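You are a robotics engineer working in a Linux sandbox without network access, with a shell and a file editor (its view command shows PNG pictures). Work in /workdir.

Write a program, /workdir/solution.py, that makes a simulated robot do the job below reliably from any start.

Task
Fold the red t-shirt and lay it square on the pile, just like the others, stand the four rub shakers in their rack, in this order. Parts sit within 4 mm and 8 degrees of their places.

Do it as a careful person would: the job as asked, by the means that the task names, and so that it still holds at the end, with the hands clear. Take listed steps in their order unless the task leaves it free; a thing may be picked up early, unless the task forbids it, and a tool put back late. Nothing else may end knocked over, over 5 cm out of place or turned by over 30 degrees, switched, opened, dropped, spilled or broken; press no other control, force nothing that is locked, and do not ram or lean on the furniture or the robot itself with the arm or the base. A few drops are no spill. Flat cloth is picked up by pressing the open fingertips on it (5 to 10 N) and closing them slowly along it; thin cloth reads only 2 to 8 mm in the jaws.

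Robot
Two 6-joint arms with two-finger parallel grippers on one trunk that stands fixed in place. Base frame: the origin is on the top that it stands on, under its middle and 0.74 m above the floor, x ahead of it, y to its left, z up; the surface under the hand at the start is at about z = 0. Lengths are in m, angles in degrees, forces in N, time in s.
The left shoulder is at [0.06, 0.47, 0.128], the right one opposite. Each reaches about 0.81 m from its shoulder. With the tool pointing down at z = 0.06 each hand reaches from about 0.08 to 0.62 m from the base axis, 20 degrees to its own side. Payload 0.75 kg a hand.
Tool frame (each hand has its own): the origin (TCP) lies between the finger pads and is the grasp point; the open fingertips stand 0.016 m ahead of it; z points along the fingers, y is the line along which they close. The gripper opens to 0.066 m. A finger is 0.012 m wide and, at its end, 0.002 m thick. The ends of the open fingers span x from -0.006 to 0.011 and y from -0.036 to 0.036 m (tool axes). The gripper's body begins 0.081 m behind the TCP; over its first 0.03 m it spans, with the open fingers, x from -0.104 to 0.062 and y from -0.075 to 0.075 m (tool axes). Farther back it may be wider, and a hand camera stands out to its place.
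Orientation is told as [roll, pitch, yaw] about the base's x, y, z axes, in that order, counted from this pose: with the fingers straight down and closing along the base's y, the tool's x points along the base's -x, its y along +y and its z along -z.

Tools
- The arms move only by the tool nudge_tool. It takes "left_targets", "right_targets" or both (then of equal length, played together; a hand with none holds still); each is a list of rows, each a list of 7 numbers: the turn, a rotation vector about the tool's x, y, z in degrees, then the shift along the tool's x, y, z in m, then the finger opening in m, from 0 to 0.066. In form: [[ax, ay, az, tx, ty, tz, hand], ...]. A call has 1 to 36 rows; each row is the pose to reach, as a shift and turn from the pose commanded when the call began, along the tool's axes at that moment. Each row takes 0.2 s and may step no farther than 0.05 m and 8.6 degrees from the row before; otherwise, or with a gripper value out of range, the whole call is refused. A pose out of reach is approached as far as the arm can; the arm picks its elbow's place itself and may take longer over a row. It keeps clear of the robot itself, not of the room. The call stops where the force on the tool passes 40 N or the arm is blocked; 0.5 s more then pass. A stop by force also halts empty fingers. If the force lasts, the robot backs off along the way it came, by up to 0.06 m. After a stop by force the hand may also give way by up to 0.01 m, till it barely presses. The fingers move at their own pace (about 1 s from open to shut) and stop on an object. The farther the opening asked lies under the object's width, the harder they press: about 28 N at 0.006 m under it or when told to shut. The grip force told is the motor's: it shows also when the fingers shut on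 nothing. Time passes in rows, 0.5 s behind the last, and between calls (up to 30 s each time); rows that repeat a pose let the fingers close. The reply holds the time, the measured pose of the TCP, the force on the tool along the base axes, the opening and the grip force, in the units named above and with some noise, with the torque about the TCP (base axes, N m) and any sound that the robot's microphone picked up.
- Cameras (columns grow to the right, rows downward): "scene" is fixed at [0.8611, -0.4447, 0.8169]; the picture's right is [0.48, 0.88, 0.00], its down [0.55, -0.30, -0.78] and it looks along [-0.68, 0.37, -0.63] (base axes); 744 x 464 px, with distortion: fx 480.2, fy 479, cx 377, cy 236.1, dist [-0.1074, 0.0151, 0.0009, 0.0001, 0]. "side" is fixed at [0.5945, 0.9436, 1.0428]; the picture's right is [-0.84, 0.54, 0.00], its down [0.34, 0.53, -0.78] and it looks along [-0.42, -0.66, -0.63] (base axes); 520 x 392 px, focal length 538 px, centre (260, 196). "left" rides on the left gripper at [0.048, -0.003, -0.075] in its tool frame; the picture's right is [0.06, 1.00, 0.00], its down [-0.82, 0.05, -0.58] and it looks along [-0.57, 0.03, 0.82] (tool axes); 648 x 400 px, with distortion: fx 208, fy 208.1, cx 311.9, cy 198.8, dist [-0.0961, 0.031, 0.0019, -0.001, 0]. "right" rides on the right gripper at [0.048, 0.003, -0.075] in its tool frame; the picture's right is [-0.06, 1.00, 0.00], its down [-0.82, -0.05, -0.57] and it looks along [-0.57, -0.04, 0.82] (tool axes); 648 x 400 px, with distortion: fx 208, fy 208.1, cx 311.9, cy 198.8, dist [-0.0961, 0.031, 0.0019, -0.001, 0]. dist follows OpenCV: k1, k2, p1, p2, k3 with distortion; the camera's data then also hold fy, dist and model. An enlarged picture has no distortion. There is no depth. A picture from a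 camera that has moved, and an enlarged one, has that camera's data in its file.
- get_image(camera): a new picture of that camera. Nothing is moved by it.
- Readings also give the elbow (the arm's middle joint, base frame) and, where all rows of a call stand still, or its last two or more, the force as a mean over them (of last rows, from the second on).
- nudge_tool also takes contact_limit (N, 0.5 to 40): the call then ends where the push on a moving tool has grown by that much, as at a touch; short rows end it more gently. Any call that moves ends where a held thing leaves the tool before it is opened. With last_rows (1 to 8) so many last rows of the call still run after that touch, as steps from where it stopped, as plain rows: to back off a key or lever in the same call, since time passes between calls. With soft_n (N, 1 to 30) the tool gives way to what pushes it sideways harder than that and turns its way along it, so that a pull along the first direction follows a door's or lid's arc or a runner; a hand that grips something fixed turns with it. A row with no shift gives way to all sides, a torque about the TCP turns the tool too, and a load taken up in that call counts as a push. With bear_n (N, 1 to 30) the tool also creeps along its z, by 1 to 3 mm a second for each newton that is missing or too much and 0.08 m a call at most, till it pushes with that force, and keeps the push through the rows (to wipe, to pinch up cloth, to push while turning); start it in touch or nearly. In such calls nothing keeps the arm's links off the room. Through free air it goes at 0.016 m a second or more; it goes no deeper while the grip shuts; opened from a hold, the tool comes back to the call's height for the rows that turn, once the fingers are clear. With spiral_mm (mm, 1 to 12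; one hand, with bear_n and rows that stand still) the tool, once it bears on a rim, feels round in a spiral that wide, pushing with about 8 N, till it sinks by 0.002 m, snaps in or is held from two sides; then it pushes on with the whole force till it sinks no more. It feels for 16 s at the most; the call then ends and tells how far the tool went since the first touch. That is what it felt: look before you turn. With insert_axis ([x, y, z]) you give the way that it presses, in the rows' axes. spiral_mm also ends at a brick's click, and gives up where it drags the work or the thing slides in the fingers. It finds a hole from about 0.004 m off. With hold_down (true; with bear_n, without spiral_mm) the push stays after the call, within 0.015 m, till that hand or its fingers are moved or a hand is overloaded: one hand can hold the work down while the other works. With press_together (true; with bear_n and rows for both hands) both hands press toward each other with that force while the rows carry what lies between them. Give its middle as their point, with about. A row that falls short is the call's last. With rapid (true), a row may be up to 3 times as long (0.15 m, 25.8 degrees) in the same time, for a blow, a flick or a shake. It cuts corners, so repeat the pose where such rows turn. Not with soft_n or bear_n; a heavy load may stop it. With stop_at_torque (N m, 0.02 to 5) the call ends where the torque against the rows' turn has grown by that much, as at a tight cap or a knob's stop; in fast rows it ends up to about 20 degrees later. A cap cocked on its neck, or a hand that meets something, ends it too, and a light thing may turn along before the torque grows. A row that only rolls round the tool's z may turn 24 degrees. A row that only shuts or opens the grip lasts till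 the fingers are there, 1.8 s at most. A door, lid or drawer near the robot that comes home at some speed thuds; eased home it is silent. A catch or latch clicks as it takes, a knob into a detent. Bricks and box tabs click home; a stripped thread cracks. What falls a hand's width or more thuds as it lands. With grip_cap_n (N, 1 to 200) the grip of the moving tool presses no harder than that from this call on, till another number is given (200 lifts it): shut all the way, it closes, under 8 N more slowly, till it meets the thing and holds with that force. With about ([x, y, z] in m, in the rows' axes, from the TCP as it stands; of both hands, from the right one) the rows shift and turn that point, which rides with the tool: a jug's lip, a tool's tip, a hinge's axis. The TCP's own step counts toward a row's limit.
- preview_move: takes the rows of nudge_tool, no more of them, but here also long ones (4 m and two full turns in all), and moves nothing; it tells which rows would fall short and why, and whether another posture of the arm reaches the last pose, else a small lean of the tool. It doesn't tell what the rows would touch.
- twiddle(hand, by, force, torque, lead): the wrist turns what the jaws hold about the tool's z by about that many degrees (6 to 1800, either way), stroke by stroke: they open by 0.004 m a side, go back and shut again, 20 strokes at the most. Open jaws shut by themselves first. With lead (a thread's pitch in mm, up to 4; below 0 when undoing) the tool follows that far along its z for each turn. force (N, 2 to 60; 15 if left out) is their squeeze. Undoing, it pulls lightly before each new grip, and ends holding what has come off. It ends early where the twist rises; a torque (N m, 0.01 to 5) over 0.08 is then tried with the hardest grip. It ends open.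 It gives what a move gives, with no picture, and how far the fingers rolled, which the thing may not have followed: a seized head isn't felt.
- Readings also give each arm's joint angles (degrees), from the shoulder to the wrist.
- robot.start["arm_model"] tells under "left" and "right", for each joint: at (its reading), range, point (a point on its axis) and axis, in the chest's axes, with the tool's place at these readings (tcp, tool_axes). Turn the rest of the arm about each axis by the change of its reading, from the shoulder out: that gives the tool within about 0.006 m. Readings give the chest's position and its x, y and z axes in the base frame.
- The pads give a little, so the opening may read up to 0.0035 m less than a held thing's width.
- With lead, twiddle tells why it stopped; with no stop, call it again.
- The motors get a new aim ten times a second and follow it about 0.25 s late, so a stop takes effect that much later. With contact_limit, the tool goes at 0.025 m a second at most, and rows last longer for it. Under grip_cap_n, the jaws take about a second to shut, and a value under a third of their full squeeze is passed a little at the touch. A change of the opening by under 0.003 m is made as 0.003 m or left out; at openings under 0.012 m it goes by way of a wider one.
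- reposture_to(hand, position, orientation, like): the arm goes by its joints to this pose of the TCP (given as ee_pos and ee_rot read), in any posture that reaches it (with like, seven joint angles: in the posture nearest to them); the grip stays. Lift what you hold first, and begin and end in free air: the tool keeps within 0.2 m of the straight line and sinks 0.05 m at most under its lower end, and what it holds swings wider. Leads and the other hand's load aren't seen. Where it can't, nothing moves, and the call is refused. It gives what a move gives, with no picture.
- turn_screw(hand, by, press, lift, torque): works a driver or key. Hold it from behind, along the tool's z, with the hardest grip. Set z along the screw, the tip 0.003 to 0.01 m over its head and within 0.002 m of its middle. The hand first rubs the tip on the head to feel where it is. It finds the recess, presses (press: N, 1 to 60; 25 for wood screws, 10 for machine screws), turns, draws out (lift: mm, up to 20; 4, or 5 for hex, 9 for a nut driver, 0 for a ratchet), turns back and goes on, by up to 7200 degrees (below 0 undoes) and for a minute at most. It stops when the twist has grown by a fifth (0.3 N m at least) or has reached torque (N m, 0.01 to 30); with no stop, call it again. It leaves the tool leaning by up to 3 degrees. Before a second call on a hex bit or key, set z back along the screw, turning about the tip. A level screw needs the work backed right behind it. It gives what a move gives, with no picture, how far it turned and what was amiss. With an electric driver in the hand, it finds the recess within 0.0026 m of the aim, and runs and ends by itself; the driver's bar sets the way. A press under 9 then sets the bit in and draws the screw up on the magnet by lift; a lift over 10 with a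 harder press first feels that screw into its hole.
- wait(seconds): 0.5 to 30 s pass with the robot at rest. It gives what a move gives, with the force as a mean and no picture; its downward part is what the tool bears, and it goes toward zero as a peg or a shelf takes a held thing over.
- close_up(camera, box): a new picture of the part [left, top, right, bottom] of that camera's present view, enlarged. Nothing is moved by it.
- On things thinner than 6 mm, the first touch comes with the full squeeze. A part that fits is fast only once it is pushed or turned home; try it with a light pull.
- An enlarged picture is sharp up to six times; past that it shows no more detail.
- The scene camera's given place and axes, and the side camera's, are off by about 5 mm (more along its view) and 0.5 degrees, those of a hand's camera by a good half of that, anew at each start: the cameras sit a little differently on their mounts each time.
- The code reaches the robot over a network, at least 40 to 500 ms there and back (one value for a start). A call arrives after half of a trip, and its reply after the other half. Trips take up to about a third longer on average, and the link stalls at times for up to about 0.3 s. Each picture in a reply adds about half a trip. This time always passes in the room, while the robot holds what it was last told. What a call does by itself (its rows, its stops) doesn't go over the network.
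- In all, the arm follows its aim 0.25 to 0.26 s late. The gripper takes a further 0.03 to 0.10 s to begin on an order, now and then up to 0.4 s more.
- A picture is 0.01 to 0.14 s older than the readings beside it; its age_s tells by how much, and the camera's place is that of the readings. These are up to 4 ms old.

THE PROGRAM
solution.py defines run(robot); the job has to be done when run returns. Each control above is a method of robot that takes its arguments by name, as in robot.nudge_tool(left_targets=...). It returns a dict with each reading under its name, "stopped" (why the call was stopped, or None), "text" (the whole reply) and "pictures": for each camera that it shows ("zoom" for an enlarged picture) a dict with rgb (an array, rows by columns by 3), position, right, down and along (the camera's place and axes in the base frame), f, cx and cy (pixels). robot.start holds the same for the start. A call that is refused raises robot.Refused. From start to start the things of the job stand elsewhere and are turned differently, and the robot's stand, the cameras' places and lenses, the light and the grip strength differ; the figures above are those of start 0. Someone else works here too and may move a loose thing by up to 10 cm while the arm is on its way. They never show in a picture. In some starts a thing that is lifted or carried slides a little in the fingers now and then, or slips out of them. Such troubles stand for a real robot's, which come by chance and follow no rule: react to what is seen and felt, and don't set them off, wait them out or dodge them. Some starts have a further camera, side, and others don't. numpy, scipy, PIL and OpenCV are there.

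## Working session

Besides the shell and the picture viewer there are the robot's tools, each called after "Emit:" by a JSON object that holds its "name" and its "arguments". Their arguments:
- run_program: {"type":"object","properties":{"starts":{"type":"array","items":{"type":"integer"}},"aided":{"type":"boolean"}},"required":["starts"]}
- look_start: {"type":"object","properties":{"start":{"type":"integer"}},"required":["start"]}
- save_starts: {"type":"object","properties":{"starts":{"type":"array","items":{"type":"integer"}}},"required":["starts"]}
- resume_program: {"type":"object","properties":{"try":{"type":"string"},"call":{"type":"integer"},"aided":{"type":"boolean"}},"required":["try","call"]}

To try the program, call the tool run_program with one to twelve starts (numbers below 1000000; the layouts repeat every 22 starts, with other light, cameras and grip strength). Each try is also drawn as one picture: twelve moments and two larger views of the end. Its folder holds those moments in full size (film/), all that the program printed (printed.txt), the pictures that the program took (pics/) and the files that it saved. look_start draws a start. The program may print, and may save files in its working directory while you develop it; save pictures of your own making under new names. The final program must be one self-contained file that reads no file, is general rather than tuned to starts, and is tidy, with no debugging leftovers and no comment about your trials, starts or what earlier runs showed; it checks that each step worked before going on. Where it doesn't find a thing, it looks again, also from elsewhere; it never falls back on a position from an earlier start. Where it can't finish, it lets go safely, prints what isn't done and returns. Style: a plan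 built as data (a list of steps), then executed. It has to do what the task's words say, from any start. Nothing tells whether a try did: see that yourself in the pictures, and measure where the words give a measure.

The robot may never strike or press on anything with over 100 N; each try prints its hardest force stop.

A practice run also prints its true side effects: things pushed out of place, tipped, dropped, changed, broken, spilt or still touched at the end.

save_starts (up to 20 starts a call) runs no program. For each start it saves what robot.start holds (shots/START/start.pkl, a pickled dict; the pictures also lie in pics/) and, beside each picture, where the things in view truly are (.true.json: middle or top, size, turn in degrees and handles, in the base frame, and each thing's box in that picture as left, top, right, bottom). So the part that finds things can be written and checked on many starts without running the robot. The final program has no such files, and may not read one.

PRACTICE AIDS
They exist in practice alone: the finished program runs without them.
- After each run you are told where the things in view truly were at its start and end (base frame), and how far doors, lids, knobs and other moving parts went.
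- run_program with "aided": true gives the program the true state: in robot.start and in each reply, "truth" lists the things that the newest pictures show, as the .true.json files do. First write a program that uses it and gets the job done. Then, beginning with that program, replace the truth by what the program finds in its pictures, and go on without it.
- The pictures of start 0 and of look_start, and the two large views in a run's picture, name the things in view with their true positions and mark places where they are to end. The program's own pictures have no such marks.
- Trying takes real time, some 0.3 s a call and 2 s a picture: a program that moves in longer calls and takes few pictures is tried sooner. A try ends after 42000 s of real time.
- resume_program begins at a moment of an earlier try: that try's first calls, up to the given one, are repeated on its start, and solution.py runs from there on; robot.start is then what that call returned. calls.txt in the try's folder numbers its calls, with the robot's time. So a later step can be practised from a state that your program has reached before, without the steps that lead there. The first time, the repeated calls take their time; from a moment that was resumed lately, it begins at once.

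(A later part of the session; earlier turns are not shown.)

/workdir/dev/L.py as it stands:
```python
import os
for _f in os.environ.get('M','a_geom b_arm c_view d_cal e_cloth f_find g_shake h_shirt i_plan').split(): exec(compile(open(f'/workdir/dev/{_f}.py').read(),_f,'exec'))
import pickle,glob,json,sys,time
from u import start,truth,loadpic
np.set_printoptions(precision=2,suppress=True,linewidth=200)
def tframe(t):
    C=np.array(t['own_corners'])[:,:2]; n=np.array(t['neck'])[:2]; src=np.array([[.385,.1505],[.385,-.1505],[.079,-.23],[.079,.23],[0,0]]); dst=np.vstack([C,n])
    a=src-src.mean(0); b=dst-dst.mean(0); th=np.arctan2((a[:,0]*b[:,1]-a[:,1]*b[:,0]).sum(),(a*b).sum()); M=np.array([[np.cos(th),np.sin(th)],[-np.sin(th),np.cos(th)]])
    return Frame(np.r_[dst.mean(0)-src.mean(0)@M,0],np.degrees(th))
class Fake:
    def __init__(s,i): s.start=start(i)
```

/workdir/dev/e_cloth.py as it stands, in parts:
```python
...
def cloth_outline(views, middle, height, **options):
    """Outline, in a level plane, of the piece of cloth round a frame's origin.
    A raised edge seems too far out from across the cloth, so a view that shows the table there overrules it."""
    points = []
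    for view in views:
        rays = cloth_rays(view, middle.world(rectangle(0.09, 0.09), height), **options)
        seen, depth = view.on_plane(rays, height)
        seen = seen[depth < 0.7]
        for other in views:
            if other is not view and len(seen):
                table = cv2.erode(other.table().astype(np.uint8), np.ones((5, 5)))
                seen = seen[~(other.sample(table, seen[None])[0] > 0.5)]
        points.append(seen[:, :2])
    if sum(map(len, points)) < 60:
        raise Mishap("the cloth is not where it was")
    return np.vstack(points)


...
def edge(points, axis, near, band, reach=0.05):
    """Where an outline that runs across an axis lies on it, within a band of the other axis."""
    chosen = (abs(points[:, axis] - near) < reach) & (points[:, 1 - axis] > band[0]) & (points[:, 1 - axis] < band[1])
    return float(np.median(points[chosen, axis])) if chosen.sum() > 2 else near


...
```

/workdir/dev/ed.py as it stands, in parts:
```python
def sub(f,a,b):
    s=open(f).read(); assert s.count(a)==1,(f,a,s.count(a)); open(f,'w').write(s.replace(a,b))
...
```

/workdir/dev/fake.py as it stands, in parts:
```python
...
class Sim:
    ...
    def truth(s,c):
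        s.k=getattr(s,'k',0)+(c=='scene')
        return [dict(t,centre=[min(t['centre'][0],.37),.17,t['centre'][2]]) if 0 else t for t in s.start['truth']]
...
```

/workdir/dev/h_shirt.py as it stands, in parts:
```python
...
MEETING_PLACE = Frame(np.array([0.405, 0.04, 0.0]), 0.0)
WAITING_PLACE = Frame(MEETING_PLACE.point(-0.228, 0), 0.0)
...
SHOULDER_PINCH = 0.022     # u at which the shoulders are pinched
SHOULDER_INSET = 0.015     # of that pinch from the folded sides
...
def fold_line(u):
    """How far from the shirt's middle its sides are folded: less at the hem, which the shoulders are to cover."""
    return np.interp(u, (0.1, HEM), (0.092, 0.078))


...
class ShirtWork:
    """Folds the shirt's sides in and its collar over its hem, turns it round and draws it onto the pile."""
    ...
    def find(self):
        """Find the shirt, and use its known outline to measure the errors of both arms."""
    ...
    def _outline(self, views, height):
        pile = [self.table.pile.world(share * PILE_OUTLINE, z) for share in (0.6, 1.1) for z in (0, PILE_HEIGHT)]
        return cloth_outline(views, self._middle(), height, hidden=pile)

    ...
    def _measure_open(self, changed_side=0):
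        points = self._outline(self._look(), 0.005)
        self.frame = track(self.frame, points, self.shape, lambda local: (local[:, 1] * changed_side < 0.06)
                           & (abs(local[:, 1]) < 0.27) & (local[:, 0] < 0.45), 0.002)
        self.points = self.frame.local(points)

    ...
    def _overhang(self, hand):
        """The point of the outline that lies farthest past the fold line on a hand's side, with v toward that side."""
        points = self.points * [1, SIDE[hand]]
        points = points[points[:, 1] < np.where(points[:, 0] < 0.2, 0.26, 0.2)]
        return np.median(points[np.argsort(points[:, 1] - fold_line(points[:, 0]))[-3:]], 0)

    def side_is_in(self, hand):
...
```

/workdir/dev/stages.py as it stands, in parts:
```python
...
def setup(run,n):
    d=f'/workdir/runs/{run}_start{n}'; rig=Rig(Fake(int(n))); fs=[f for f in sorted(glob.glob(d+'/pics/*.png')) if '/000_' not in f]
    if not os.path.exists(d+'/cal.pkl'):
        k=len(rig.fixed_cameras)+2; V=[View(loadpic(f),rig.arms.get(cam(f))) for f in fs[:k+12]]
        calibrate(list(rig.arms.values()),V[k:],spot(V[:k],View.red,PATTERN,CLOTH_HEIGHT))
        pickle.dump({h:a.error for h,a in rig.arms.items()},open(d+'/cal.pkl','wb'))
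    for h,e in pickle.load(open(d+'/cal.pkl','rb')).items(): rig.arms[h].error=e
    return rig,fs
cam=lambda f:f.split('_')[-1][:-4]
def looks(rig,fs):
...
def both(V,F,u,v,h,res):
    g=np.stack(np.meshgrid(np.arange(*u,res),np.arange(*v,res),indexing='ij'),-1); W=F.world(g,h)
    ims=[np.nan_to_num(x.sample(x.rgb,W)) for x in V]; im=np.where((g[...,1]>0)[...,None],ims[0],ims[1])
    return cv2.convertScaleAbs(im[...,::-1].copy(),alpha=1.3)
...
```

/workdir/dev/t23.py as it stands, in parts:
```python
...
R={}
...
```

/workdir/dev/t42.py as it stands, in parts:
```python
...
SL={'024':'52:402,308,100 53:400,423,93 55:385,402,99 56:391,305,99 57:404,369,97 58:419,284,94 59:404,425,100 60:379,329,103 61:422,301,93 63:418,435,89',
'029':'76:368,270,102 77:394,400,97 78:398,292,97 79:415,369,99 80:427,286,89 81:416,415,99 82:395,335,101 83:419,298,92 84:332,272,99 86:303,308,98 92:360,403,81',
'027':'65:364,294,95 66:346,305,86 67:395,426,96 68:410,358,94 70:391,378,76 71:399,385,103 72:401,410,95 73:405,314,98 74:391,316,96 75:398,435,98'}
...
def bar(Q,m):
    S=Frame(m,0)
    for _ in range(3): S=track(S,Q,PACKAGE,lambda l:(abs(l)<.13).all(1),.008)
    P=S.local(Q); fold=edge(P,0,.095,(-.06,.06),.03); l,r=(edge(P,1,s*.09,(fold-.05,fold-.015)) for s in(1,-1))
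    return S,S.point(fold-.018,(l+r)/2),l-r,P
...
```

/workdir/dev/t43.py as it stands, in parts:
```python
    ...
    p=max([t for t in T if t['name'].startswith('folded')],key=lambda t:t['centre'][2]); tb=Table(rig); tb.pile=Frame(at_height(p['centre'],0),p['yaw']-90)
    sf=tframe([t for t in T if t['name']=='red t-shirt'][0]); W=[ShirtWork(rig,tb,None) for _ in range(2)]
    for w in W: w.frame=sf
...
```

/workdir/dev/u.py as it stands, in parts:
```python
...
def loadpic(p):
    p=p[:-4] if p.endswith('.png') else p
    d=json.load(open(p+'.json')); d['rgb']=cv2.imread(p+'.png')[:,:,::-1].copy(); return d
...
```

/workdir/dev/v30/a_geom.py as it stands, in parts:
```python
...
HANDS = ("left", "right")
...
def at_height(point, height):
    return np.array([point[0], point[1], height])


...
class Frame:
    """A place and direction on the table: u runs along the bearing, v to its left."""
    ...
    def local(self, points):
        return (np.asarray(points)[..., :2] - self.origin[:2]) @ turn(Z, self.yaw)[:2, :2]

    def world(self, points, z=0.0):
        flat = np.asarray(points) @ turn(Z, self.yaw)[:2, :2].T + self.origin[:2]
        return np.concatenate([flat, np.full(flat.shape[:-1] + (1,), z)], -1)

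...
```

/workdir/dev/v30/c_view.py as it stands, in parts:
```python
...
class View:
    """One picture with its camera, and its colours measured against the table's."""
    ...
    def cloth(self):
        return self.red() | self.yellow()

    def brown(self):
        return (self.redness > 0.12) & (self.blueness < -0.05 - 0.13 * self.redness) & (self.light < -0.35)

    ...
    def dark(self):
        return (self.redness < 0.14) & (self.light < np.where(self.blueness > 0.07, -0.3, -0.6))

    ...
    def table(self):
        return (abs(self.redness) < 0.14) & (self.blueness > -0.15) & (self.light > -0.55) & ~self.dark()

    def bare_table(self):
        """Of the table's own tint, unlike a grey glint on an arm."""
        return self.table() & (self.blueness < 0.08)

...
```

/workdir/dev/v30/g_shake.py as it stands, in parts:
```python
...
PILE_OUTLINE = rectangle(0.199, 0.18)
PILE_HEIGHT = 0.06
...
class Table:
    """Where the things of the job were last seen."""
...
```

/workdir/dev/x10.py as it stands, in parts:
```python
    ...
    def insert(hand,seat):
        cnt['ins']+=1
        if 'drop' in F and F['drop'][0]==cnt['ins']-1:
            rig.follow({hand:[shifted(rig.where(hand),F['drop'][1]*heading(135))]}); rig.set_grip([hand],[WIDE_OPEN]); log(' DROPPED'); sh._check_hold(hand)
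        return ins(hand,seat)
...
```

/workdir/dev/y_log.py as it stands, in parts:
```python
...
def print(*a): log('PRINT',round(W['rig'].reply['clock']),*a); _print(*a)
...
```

View /tmp/a.png

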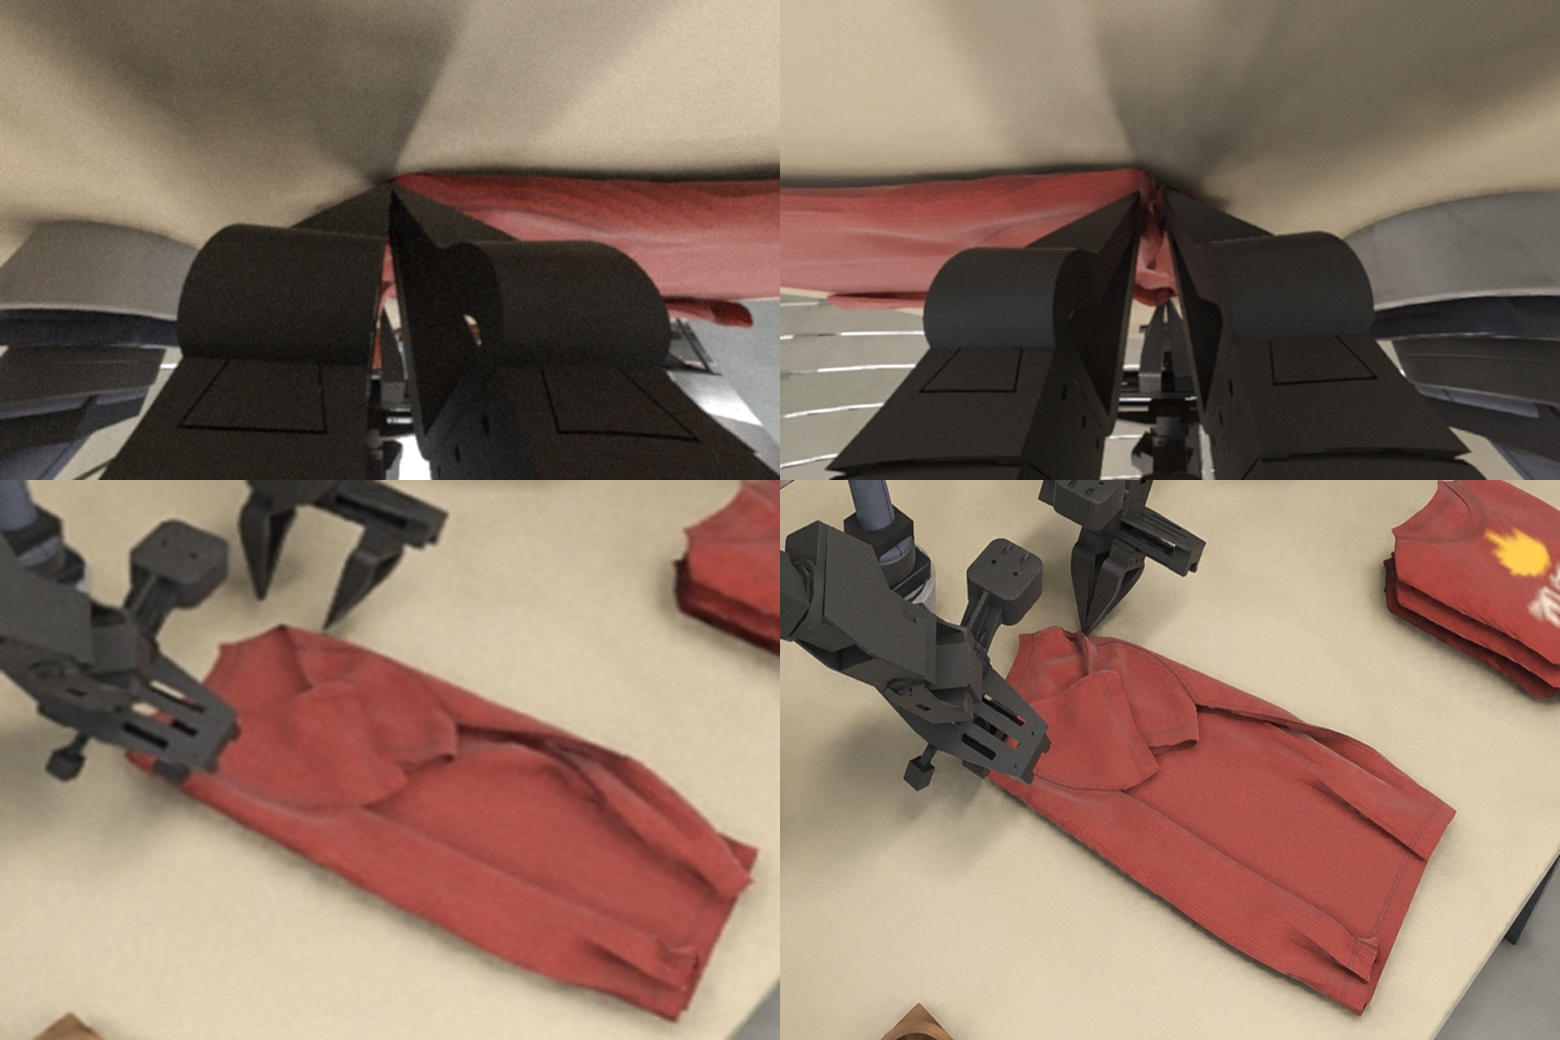

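```bash
cd /workdir/dev; cat > t46.py <<'EOF'
# shoulder pinch aims drawn on the rectified pictures: t46.py RUN:n ...
from stages import *
G=ShirtWork.find.__globals__; tiles=[]
for a in sys.argv[1:]:
    run,n=a.split(':'); rig,fs=setup(run,n); Ls=looks(rig,fs); T=truth(int(n))
    p=max([t for t in T if t['name'].startswith('folded')],key=lambda t:t['centre'][2]); tb=Table(rig); tb.pile=Frame(at_height(p['centre'],0),p['yaw']-90)
    w=ShirtWork(rig,tb,None); w.frame=tframe([t for t in T if t['name']=='red t-shirt'][0]); hands=list(HANDS)
    for x,y,m in Ls:
        V=[View(loadpic(f),rig.arms[cam(f)]) for f in (x,y)]; w._look=lambda:V
        if not hands: w._measure_open(); break
        if w.side_is_in(hands[0]): hands.pop(0)
    res=.0005; im=both(V,w.frame,(-.03,.09),(-.12,.12),.008,res); px=lambda u,v:(int((v+.12)/res),int((u+.03)/res)); o=[]
    for q in w.points: cv2.circle(im,px(*q),1,(255,255,0),-1)
    for s in (1,-1):
        e=edge(w.points,1,s*fold_line(.015),(.015,.045)); v=e-s*SHOULDER_INSET
        for du in(-.026,0,.026): cv2.circle(im,px(SHOULDER_PINCH+du,v),3,(0,255,0),-1)
        o.append([round(1000*s*(edge(w.points,1,s*.085,(u-.008,u+.008))-v)) for u in(.01,.022,.035,.048)])
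    print(a,os.path.basename(x)[:3],o,flush=True); cv2.putText(im,n,(2,14),0,.5,(0,0,0),1); tiles.append(im)
while len(tiles)%3: tiles.append(tiles[0]*0)
cv2.imwrite('/tmp/a.png',np.vstack([np.hstack(tiles[i:i+3]) for i in range(0,len(tiles),3)]))
EOF
python3 -W ignore t46.py 031:{97,87,88,89,90,91,93,94,95,96,98,107} 027:66 027:75 029:85; for r in 027_start66 027_start75 029_start85; do python3 - <<EOF
import re
L=[l.split() for l in open('/workdir/runs/$r/calls.txt')]; t=[float(l[1]) for l in L]; k=''.join({'nudge_tool':'n','get_image':'g'}.get(l[3],'o') for l in L)
print('$r')
for m in re.finditer(r'gn{1,2}g(n{6,})',k):
    a,b=m.span(1)
    if a<260: print('  ',a+1,[round(t[i]-t[i-1],1) for i in range(a,b)])
EOF
done
```

```text
031:97 169 [[-5, 8, 8, 8], [14, 15, 15, 16]]
031:87 174 [[6, 8, 16, 13], [13, 15, 15, 16]]
031:88 145 [[10, 15, 15, 15], [9, 13, 15, 18]]
031:89 146 [[3, 11, 15, 17], [14, 14, 16, 17]]
031:90 144 [[0, 14, 15, 17], [12, 15, 12, 12]]
031:91 169 [[5, 15, 18, 18], [9, 13, 15, 16]]
031:93 171 [[2, 15, 15, 16], [13, 15, 15, 16]]
031:94 156 [[3, 14, 16, 18], [13, 15, 15, 12]]
031:95 138 [[11, 15, 16, 16], [12, 14, 15, 16]]
031:96 202 [[7, 14, 15, 17], [12, 14, 15, 17]]
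031:98 191 [[8, 15, 18, 18], [12, 15, 15, 16]]
031:107 165 [[2, 8, 8, 8], [13, 15, 15, 16]]
027:66 137 [[4, 14, 15, 17], [13, 15, 15, 16]]
027:75 168 [[3, 8, 8, 8], [14, 15, 15, 17]]
029:85 167 [[3, 12, 12, 12], [14, 15, 15, 17]]
027_start66
   62 [1.1, 1.2, 1.5, 6.7, 1.1, 4.2, 1.4, 1.6, 5.0]
   76 [1.5, 1.6, 7.0, 1.1, 2.6, 1.4, 1.5, 4.2]
   92 [1.1, 1.2, 1.5, 6.8, 1.2, 4.2, 1.1, 1.6, 5.2]
   106 [1.2, 1.1, 1.6, 2.1, 1.2, 2.8, 1.3, 1.8, 4.2]
   123 [1.2, 0.9, 1.4, 1.6, 7.2, 1.2, 5.6, 1.4, 1.7, 2.3]
   142 [1.6, 1.4, 6.2, 2.8, 1.3, 3.6]
   168 [1.1, 1.0, 0.9, 1.4, 1.6, 2.8, 1.1, 5.8, 1.6, 2.4]
   183 [1.0, 1.4, 1.6, 7.0, 1.1, 6.5, 1.3, 1.8, 4.0, 3.8]
027_start75
   85 [0.9, 1.2, 1.4, 1.6, 1.0, 4.2, 1.2, 1.3, 5.4]
   99 [0.9, 0.8, 0.8, 1.0, 1.3, 2.4, 1.0, 2.5, 1.2, 1.5, 4.1]
   118 [0.9, 1.0, 1.4, 7.0, 1.0, 4.0, 1.1, 1.4, 4.9]
   132 [0.9, 0.8, 1.0, 1.3, 6.6, 1.2, 2.6, 1.2, 1.4, 3.8]
   150 [0.9, 0.9, 0.8, 1.2, 1.4, 2.5, 1.0, 1.4, 1.4, 2.4]
   165 [0.9, 1.2, 1.4, 3.2, 1.0, 1.2, 1.4, 2.4]
   178 [0.9, 1.1, 1.4, 2.7, 1.0, 5.5, 5.6, 1.6, 2.0]
   196 [1.5, 1.1, 6.5, 3.1, 1.0, 3.7]
   233 [0.9, 1.0, 1.4, 7.4, 0.9, 6.4, 5.5, 1.7, 3.9, 3.6]
029_start85
   86 [1.4, 1.4, 2.0, 1.1, 4.0, 1.3, 1.4, 5.1]
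   99 [1.0, 1.1, 1.5, 6.4, 1.0, 2.5, 1.2, 1.5, 4.1]
   116 [1.0, 0.8, 0.9, 1.0, 1.5, 1.6, 1.0, 4.1, 1.3, 1.4, 4.9]
   132 [1.1, 0.9, 1.2, 1.5, 6.5, 1.0, 2.6, 1.3, 1.5, 4.0]
   150 [1.1, 0.9, 1.3, 1.4, 6.5, 1.5, 1.3, 1.4, 2.5]
   164 [1.0, 0.8, 1.1, 1.4, 3.1, 1.0, 5.5, 1.2, 1.5, 2.3]
   183 [1.3, 1.3, 6.4, 3.1, 1.0, 3.7]
```

View /tmp/a.png

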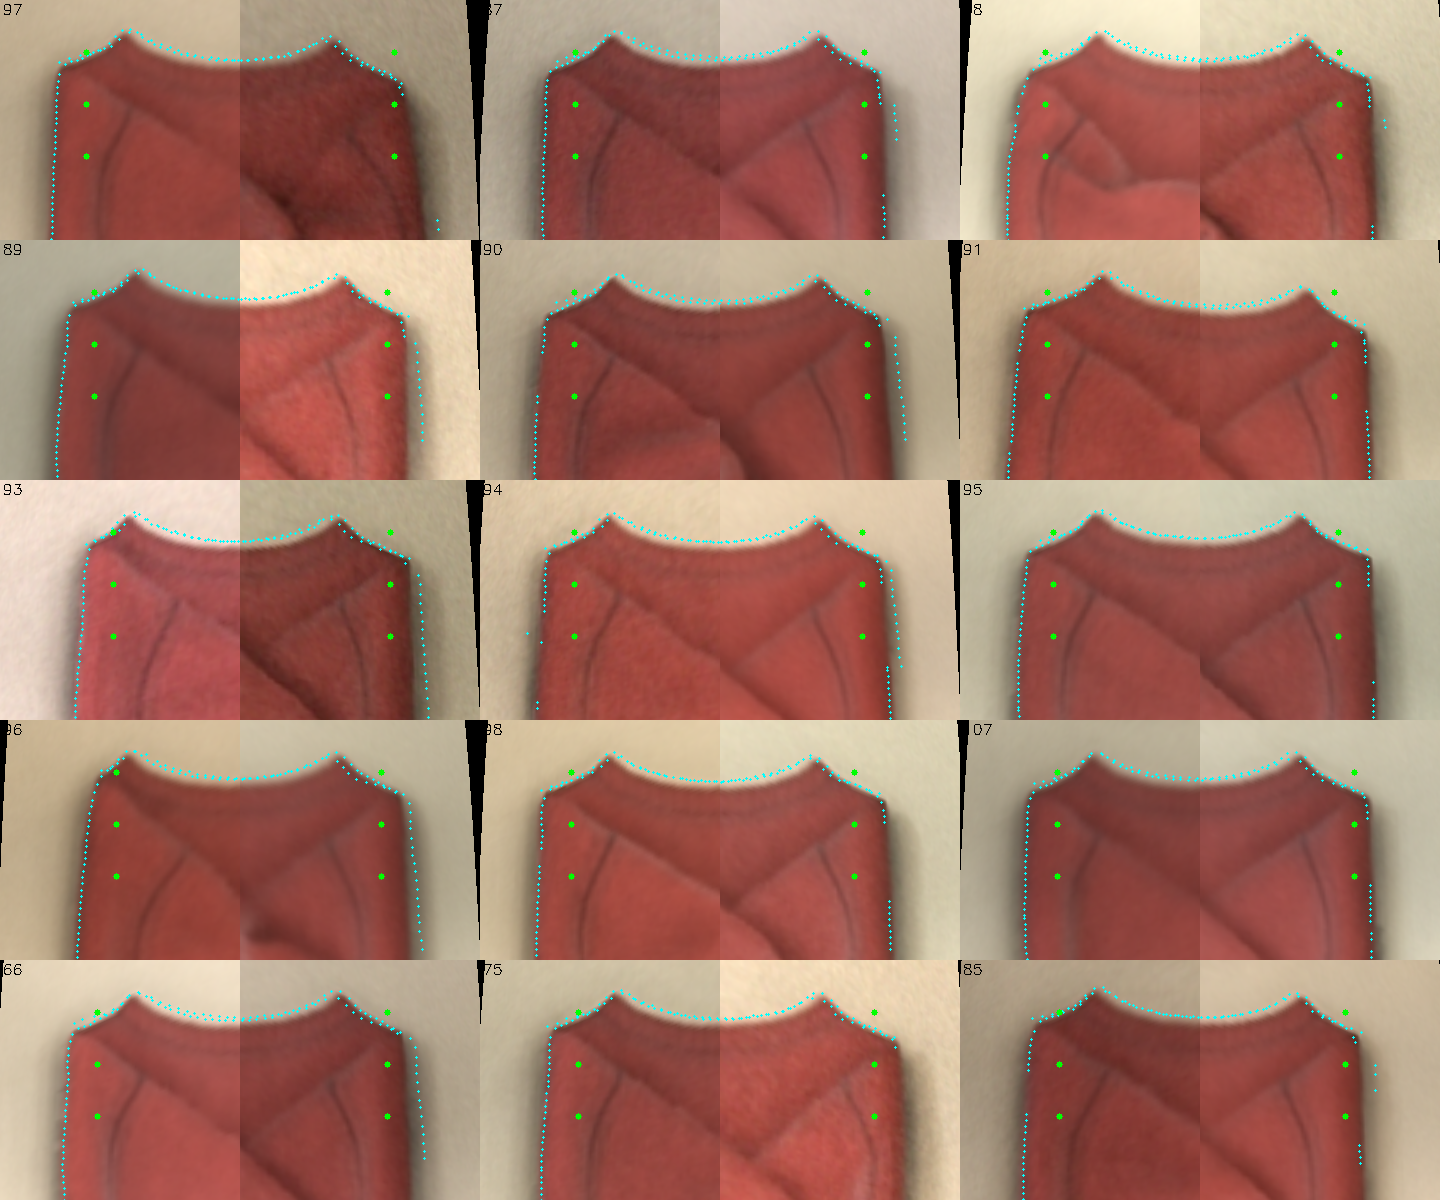

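```bash
cd /workdir/dev; grep -n "def cloth_rays" -A28 d_cal.py; cat > t47.py <<'EOF'
from stages import *
tiles=[]
for a in sys.argv[1:]:
    run,n,k=a.split(':'); rig,fs=setup(run,n); f=[f for f in fs if os.path.basename(f).startswith(k)][0]; v=View(loadpic(f),rig.arms[cam(f)])
    m=v.cloth(); ys,xs=np.nonzero(m[:200,150:500]); y0,y1,x0,x1=max(ys.min()-12,0),min(ys.min()+125,399),xs.min()+138,xs.min()+138+150
    im=v.rgb[y0:y1,x0:x1,::-1]; cl=np.zeros_like(im); cl[v.table()[y0:y1,x0:x1]]=(200,200,200); cl[v.dark()[y0:y1,x0:x1]]=(120,60,0); cl[v.brown()[y0:y1,x0:x1]]=(0,130,200); cl[m[y0:y1,x0:x1]]=(0,0,255)
    tiles.append(np.vstack([cv2.resize(i,(390,360),interpolation=0) for i in (im,cl)]))
    x=x0+50; y=y0+np.argmax(m[y0:y1,x]); print(a,'light',v.light[y-7:y+3,x],'red',v.redness[y-7:y+3,x],'blue',v.blueness[y-7:y+3,x],sep='\n')
cv2.imwrite('/tmp/a.png',np.hstack(tiles))
EOF
python3 -W ignore t47.py 031:97:169 031:107:165 027:75:168 031:89:146
```

```text
52:def cloth_rays(view, seeds, hidden=(), ground=View.table):
53-    """Rays through the points where the piece of cloth that covers some seed points borders on a ground.
54-    The part of the picture that the hidden points span is left out."""
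55-    cloth = cv2.morphologyEx(view.cloth().astype(np.uint8), cv2.MORPH_OPEN, np.ones((3, 3)))
56-    span = view.project(np.reshape(hidden, (-1, 3))).astype(np.int32)
57-    span = span[span[:, 0] > OUT_OF_SIGHT]
58-    if len(span):
59-        cv2.fillConvexPoly(cloth, cv2.convexHull(span), 0)
60-    pieces = [contour for contour in cv2.findContours(cloth, cv2.RETR_EXTERNAL, cv2.CHAIN_APPROX_SIMPLE)[0]
61-              if any(cv2.pointPolygonTest(contour, pixel, False) > 0 for pixel in view.project(seeds).tolist())]
62-    piece = cv2.drawContours(np.zeros_like(cloth), pieces, -1, 1, cv2.FILLED)
63-    return view.rays(view.outline(piece, view.colour[..., 0] - view.colour[..., 1], ground(view)))
64-
65-
66-def outline_misfit(view, rays, shirt):
67-    """Pixel distances of rays from the shirt's pattern, with their slopes in the camera's
68-    shift and turn and in the shirt's shift and turn."""
69-    points, depth = view.on_plane(rays, CLOTH_HEIGHT)
70-    distance, normals = to_outline(shirt.local(points), PATTERN)
71-    normals = normals @ turn(Z, shirt.yaw)[:2, :2].T
72-    sight = points - view.pose[:3, 3]
73-    planes = np.c_[normals, -(sight[:, :2] * normals).sum(1) / sight[:, 2]]
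74-    scale = view.focal[0] / depth / np.linalg.norm((planes @ view.pose[:3, :3])[:, :2], axis=1)
75-    lever = points - shirt.origin
76-    by_shirt = -np.c_[normals, lever[:, 0] * normals[:, 1] - lever[:, 1] * normals[:, 0]]
77-    misfit = (distance - 0.0012 * abs(planes[:, 2])) * scale
78-    return misfit, np.c_[planes, np.cross(sight, planes)] * scale[:, None], by_shirt * scale[:, None]
79-
80-
031:97:169
light
[-0.42 -0.49 -0.55 -0.61 -0.7  -0.85 -1.02 -1.19 -1.31 -1.36]
red
[0.04 0.05 0.07 0.08 0.1  0.16 0.28 0.43 0.58 0.68]
blue
[-0.07 -0.07 -0.06 -0.06 -0.06 -0.06 -0.07 -0.09 -0.1  -0.1 ]
031:107:165
light
[-0.35 -0.4  -0.45 -0.51 -0.6  -0.73 -0.96 -1.19 -1.32 -1.36]
red
[0.05 0.05 0.05 0.06 0.08 0.13 0.26 0.43 0.57 0.65]
blue
[-0.09 -0.09 -0.09 -0.09 -0.09 -0.08 -0.08 -0.08 -0.08 -0.07]
027:75:168
light
[-0.5  -0.56 -0.64 -0.72 -0.81 -0.9  -1.   -1.11 -1.23 -1.31]
red
[0.06 0.06 0.05 0.04 0.05 0.1  0.2  0.33 0.49 0.61]
blue
[-0.09 -0.09 -0.09 -0.09 -0.09 -0.09 -0.08 -0.06 -0.05 -0.04]
031:89:146
light
[-0.51 -0.56 -0.61 -0.66 -0.72 -0.81 -0.98 -1.2  -1.37 -1.4 ]
red
[0.04 0.05 0.05 0.05 0.06 0.1  0.23 0.44 0.63 0.71]
blue
[-0.03 -0.03 -0.02 -0.01 -0.02 -0.04 -0.05 -0.04 -0.01  0.  ]
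```

View /tmp/a.png

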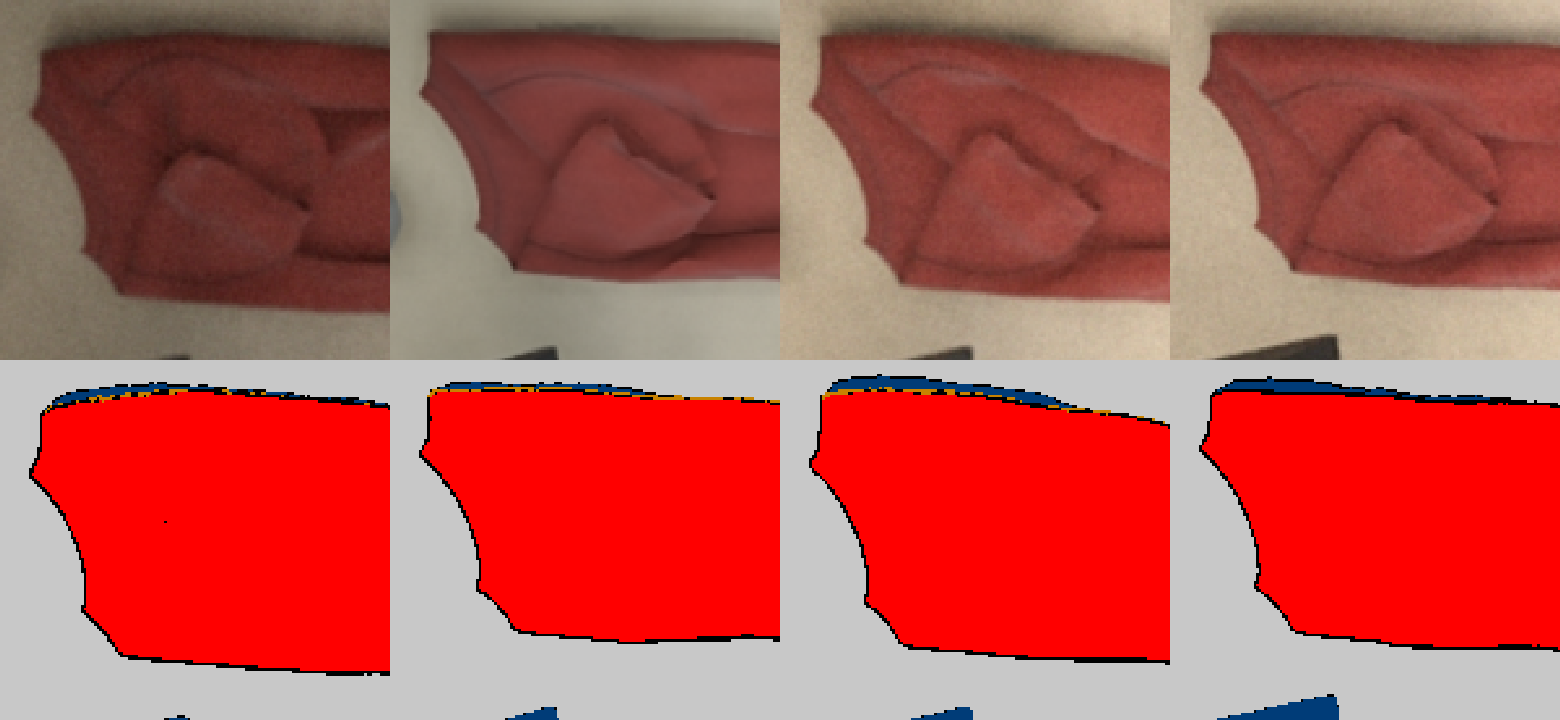

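```bash
cd /workdir/dev; cat > /tmp/e.py <<'EOF'
import sys; sys.path.insert(0,'/workdir/dev')
from ed import *
sub('c_view.py','''    def bare_table(self):''','''    def table_or_shade(self):
        """The table, also where a raised fold shades it."""
        return self.table() | ((abs(self.redness) < 0.14) & (abs(self.blueness + 0.05) < 0.11) & (self.light > -1.0))

    def bare_table(self):''')
sub('e_cloth.py','cv2.erode(other.table().astype','cv2.erode(other.table_or_shade().astype')
sub('h_shirt.py','height, hidden=pile)','height, hidden=pile, ground=View.table_or_shade)')
EOF
python3 /tmp/e.py; python3 -W ignore t46.py 031:{97,87,88,89,90,91,93,94,95,96,98,107} 027:66 027:75 029:85
```

```text
031:97 169 [[5, 14, 16, 18], [14, 15, 15, 16]]
031:87 174 [[12, 15, 15, 15], [12, 15, 15, 16]]
031:88 145 [[10, 15, 15, 15], [10, 14, 16, 19]]
031:89 146 [[9, 15, 15, 15], [14, 14, 15, 17]]
031:90 144 [[8, 15, 15, 16], [11, 14, 16, 17]]
031:91 169 [[4, 15, 15, 15], [9, 14, 16, 17]]
031:93 171 [[9, 15, 15, 16], [13, 15, 15, 16]]
031:94 156 [[8, 15, 15, 16], [14, 15, 15, 16]]
031:95 138 [[11, 15, 15, 16], [12, 14, 15, 16]]
031:96 202 [[12, 15, 15, 16], [12, 14, 15, 17]]
031:98 191 [[8, 15, 15, 17], [12, 15, 15, 16]]
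031:107 165 [[10, 15, 15, 16], [12, 15, 15, 16]]
027:66 137 [[12, 15, 15, 16], [11, 15, 15, 16]]
027:75 168 [[5, 14, 15, 16], [13, 15, 15, 17]]
029:85 167 [[12, 15, 15, 15], [14, 15, 15, 16]]
```

View /tmp/a.png

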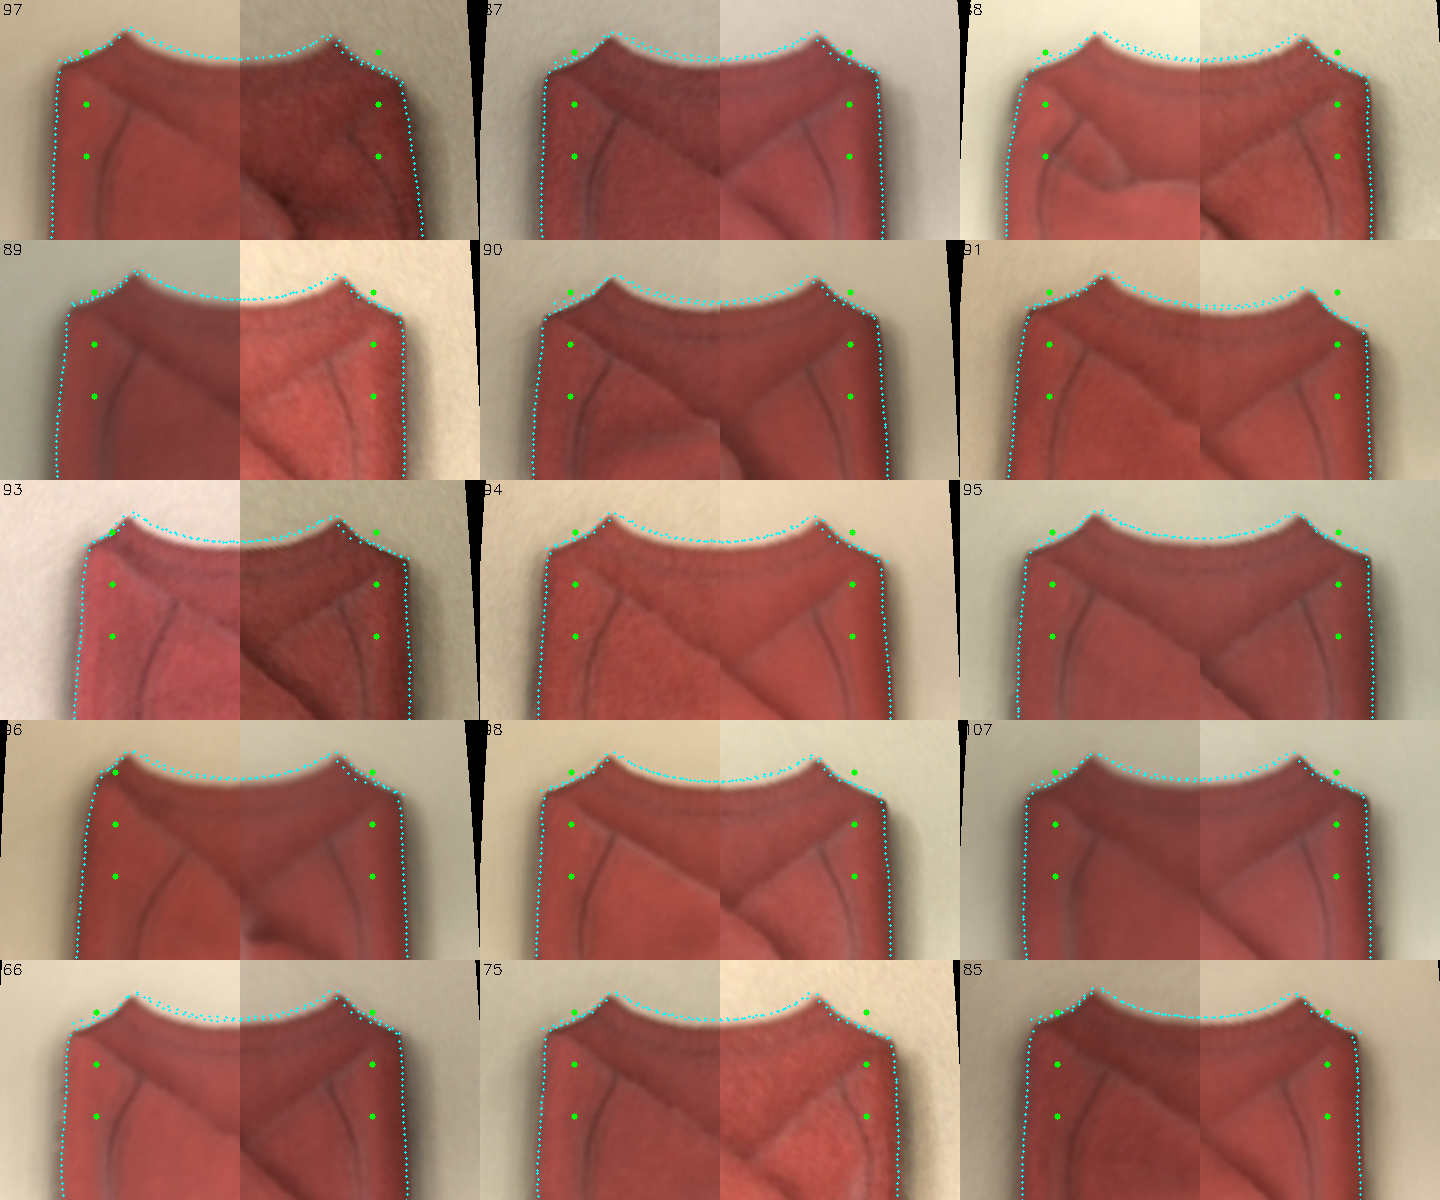

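```bash
cd /workdir/dev; cat > t48.py <<'EOF'
from t42 import *
SL['031']='87:360,298,94 88:361,311,73 89:404,434,97 90:409,350,93 91:412,292,94 93:403,386,100 94:407,420,94 95:405,313,97 96:381,314,93 97:397,436,98 98:397,274,100 107:414,440,92'
new=View.table_or_shade; R=[]
for run in sys.argv[1:]:
  for a in SL[run].split():
    n=a.split(':')[0]; rig,fs=setup(run,n); Ls=looks(rig,fs); T=truth(int(n))
    p=max([t for t in T if t['name'].startswith('folded')],key=lambda t:t['centre'][2]); tb=Table(rig); tb.pile=Frame(at_height(p['centre'],0),p['yaw']-90)
    sf=tframe([t for t in T if t['name']=='red t-shirt'][0]); W=[ShirtWork(rig,tb,None) for _ in range(2)]
    for w in W: w.frame=sf
    hands=list(HANDS); out=[]
    for i,(x,y,m) in enumerate(Ls):
        V=[View(loadpic(f),rig.arms[cam(f)]) for f in (x,y)]; res=[]
        for w,f in zip(W,(View.table,new)):
            View.table_or_shade=f; w._look=lambda:V
            if hands: ok=w.side_is_in(hands[0]); u,v=w._overhang(hands[0]); res.append((ok,u,v-fold_line(u)))
            else: w._measure_open(); res.append([1000*(v-fold_line(u)) for u,v in map(w._overhang,HANDS)])
        if not hands: break
        if res[0][2]<.1: out.append(f"{'TF'[not res[0][0]]}{'TF'[not res[1][0]]} {res[0][2]*1000:.0f}/{res[1][2]*1000:.0f}")
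        if res[0][0]: hands.pop(0)
    if n=='97':
        V=[View(loadpic(f),rig.arms[cam(f)]) for f in Ls[i+1][:2]]; w._measure_open(); print('after miss',[w._overhang(h)*1000 for h in HANDS])
    x,y,m=Ls[-1]; V=[View(loadpic(f),rig.arms[cam(f)]) for f in (x,y)]; hid=[MEETING_PLACE.world(s*PILE_OUTLINE,z) for s in(.6,1.1) for z in(0,PILE_HEIGHT)]; B=[]
    for f in (View.table,new):
        View.table_or_shade=f; B.append(bar(cloth_outline(V,WAITING_PLACE,.01,hidden=hid,ground=f),m))
    S=B[0][0]; row=[*(S.local(B[1][1])-S.local(B[0][1]))*1000,B[1][0].yaw-S.yaw,B[0][2]*1000,B[1][2]*1000]; R.append(row)
    print(n,' | '.join(out),'|| pre-half',np.round(res[1]),'|| bar du dv dyaw w0 w1',np.round(row,1),flush=True)
print(np.mean(R,0),np.std(R,0))
EOF
timeout 570 python3 -W ignore t48.py 031 029 027
```

```text
87 FF 65/65 | TT -4/-5 | FF 85/85 | TT 8/8 || pre-half [-4.  7.] || bar du dv dyaw w0 w1 [ -0.    0.2  -0.1 166.9 166.8]
88 FF 65/65 | TT 0/0 | FF 80/81 | TT 9/9 || pre-half [-2.  9.] || bar du dv dyaw w0 w1 [ -0.    0.    0.  182.2 182.2]
89 FF 68/68 | TT 2/2 | FF 89/89 | TT 12/12 || pre-half [ 3. 12.] || bar du dv dyaw w0 w1 [ -0.1   0.3   0.4 174.8 174.5]
90 FF 68/68 | TT 0/0 | FF 78/80 | TT 9/10 || pre-half [ 0. 10.] || bar du dv dyaw w0 w1 [ -0.3   0.4   1.  183.  182.9]
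91 FF 68/68 | TT -6/-6 | FF 81/81 | TT 17/18 || pre-half [-6. 18.] || bar du dv dyaw w0 w1 [  0.    0.    0.  190.1 190.1]
93 FF 63/63 | TT 4/4 | FF 77/77 | TT 10/10 || pre-half [-1.  9.] || bar du dv dyaw w0 w1 [  0.   -0.1   0.  175.7 175.6]
94 FF 66/66 | TT -0/-0 | FF 85/85 | TT 6/6 || pre-half [0. 5.] || bar du dv dyaw w0 w1 [  0.3   0.1   0.5 178.6 178.6]
95 FF 71/71 | TT -2/-2 | FF 80/80 | TT 6/6 || pre-half [-2.  7.] || bar du dv dyaw w0 w1 [ -0.3   0.5   1.8 174.9 175. ]
96 FF 66/66 | TT -0/-0 | FF 82/83 | TT 9/9 || pre-half [-1.  8.] || bar du dv dyaw w0 w1 [  0.    1.   -0.1 168.4 170.4]
after miss [array([345.71, 116.23]), array([290.  , 104.82])]
97 FF 65/65 | TT 1/1 | FF 73/74 | TT 17/17 || pre-half [ 3. 16.] || bar du dv dyaw w0 w1 [ -0.    0.    0.  224.1 224.1]
98 FF 67/67 | TT -5/-5 | FF 81/82 | TT 16/16 || pre-half [-5. 16.] || bar du dv dyaw w0 w1 [ -0.   -2.5  -0.6 179.1 174.2]
107 FF 66/66 | TT 0/0 | FF 83/84 | TT 8/7 || pre-half [-0.  7.] || bar du dv dyaw w0 w1 [ -0.1   0.2   0.5 174.6 174.6]
76 FF 68/68 | TT 2/2 | FF 82/83 | TT 7/7 || pre-half [-1.  8.] || bar du dv dyaw w0 w1 [ -0.1   0.1   0.2 176.6 176.6]
77 FF 64/64 | TT -3/-3 | FF 85/85 | TT 11/11 || pre-half [-3. 12.] || bar du dv dyaw w0 w1 [ -0.    0.8   0.3 181.3 180.1]
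78 FF 67/67 | TT 3/3 | FF 87/87 | TT 17/17 || pre-half [ 3. 17.] || bar du dv dyaw w0 w1 [ -0.1   0.    0.1 179.9 179.9]
79 FF 70/70 | TT -2/-3 | FF 79/80 | TT 10/10 || pre-half [-4. 10.] || bar du dv dyaw w0 w1 [  0.1   0.    0.1 177.4 177.4]
80 FF 68/68 | TT 4/4 | FF 81/81 | TT 14/14 || pre-half [ 4. 14.] || bar du dv dyaw w0 w1 [  0.  -0.  -0. 191. 191.]
81 FF 62/62 | TT 1/1 | FF 81/81 | TT 9/9 || pre-half [1. 9.] || bar du dv dyaw w0 w1 [  0.    0.4   1.5 178.6 178.5]
82 FF 65/65 | TT -2/-2 | FF 80/80 | TT 10/10 || pre-half [-4.  6.] || bar du dv dyaw w0 w1 [  0.1   0.1   0.3 172.9 173. ]
83 FF 66/66 | TT -1/-1 | FF 82/82 | TT 8/9 || pre-half [-1.  8.] || bar du dv dyaw w0 w1 [ -0.2   0.5   1.3 173.6 173.8]
84 FF 65/65 | TT 3/3 | FF 88/89 | TT 9/9 || pre-half [3. 8.] || bar du dv dyaw w0 w1 [  0.2  -0.1  -0.4 179.8 179.8]
86 FF 67/67 | TT 3/3 | FF 78/78 | TT 6/6 || pre-half [0. 6.] || bar du dv dyaw w0 w1 [  0.   -2.6   0.  181.3 176.1]
92 FF 66/66 | TT -4/-4 | FF 80/80 | TT 9/9 || pre-half [-3.  9.] || bar du dv dyaw w0 w1 [ -0.1  -0.5  -0.9 182.2 182. ]
65 FF 67/67 | TT -0/-0 | FF 82/82 | TT 8/8 || pre-half [0. 8.] || bar du dv dyaw w0 w1 [ -0.2  -0.2   0.9 177.  175.6]
66 FF 64/64 | TT -0/-0 | FF 81/82 | TT 5/5 || pre-half [-0.  5.] || bar du dv dyaw w0 w1 [  0.   -6.6   0.1 179.3 166.2]
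67 FF 63/63 | TT -3/-7 | FF 81/80 | TT 7/7 || pre-half [-7.  7.] || bar du dv dyaw w0 w1 [  0.1   0.    0.3 170.6 170.9]
68 FF 68/68 | TT 7/7 | FF 82/82 | TT 7/7 || pre-half [6. 7.] || bar du dv dyaw w0 w1 [ -0.1   0.1   0.2 178.9 178.8]
70 FF 65/65 | TT -1/-1 | FF 85/85 | TT 10/10 || pre-half [-2. 10.] || bar du dv dyaw w0 w1 [ -0.1   0.2   0.7 177.3 177.4]
71 FF 66/66 | TT 2/2 | FF 81/82 | TT 6/6 || pre-half [-2.  6.] || bar du dv dyaw w0 w1 [  0.1   0.9   0.2 177.8 176.1]
72 FF 66/66 | TT -2/-3 | FF 73/73 | TT 8/8 || pre-half [-3.  8.] || bar du dv dyaw w0 w1 [  0.    0.    0.1 181.4 181.4]
73 FF 66/66 | TT 5/5 | FF 82/82 | TT 8/8 || pre-half [5. 8.] || bar du dv dyaw w0 w1 [ -0.    1.2   0.1 179.  181.5]
74 FF 60/60 | TT 1/1 | FF 93/93 | TT 19/19 || pre-half [-3. 16.] || bar du dv dyaw w0 w1 [ -0.    0.    0.1 180.4 180.4]
75 FF 65/65 | TT -1/-3 | FF 82/82 | TT 11/11 || pre-half [-3. 10.] || bar du dv dyaw w0 w1 [  0.1  -0.1   0.1 171.  170.6]
[ -0.02  -0.17   0.27 179.39 178.67] [0.11 1.36 0.54 9.36 9.64]
```

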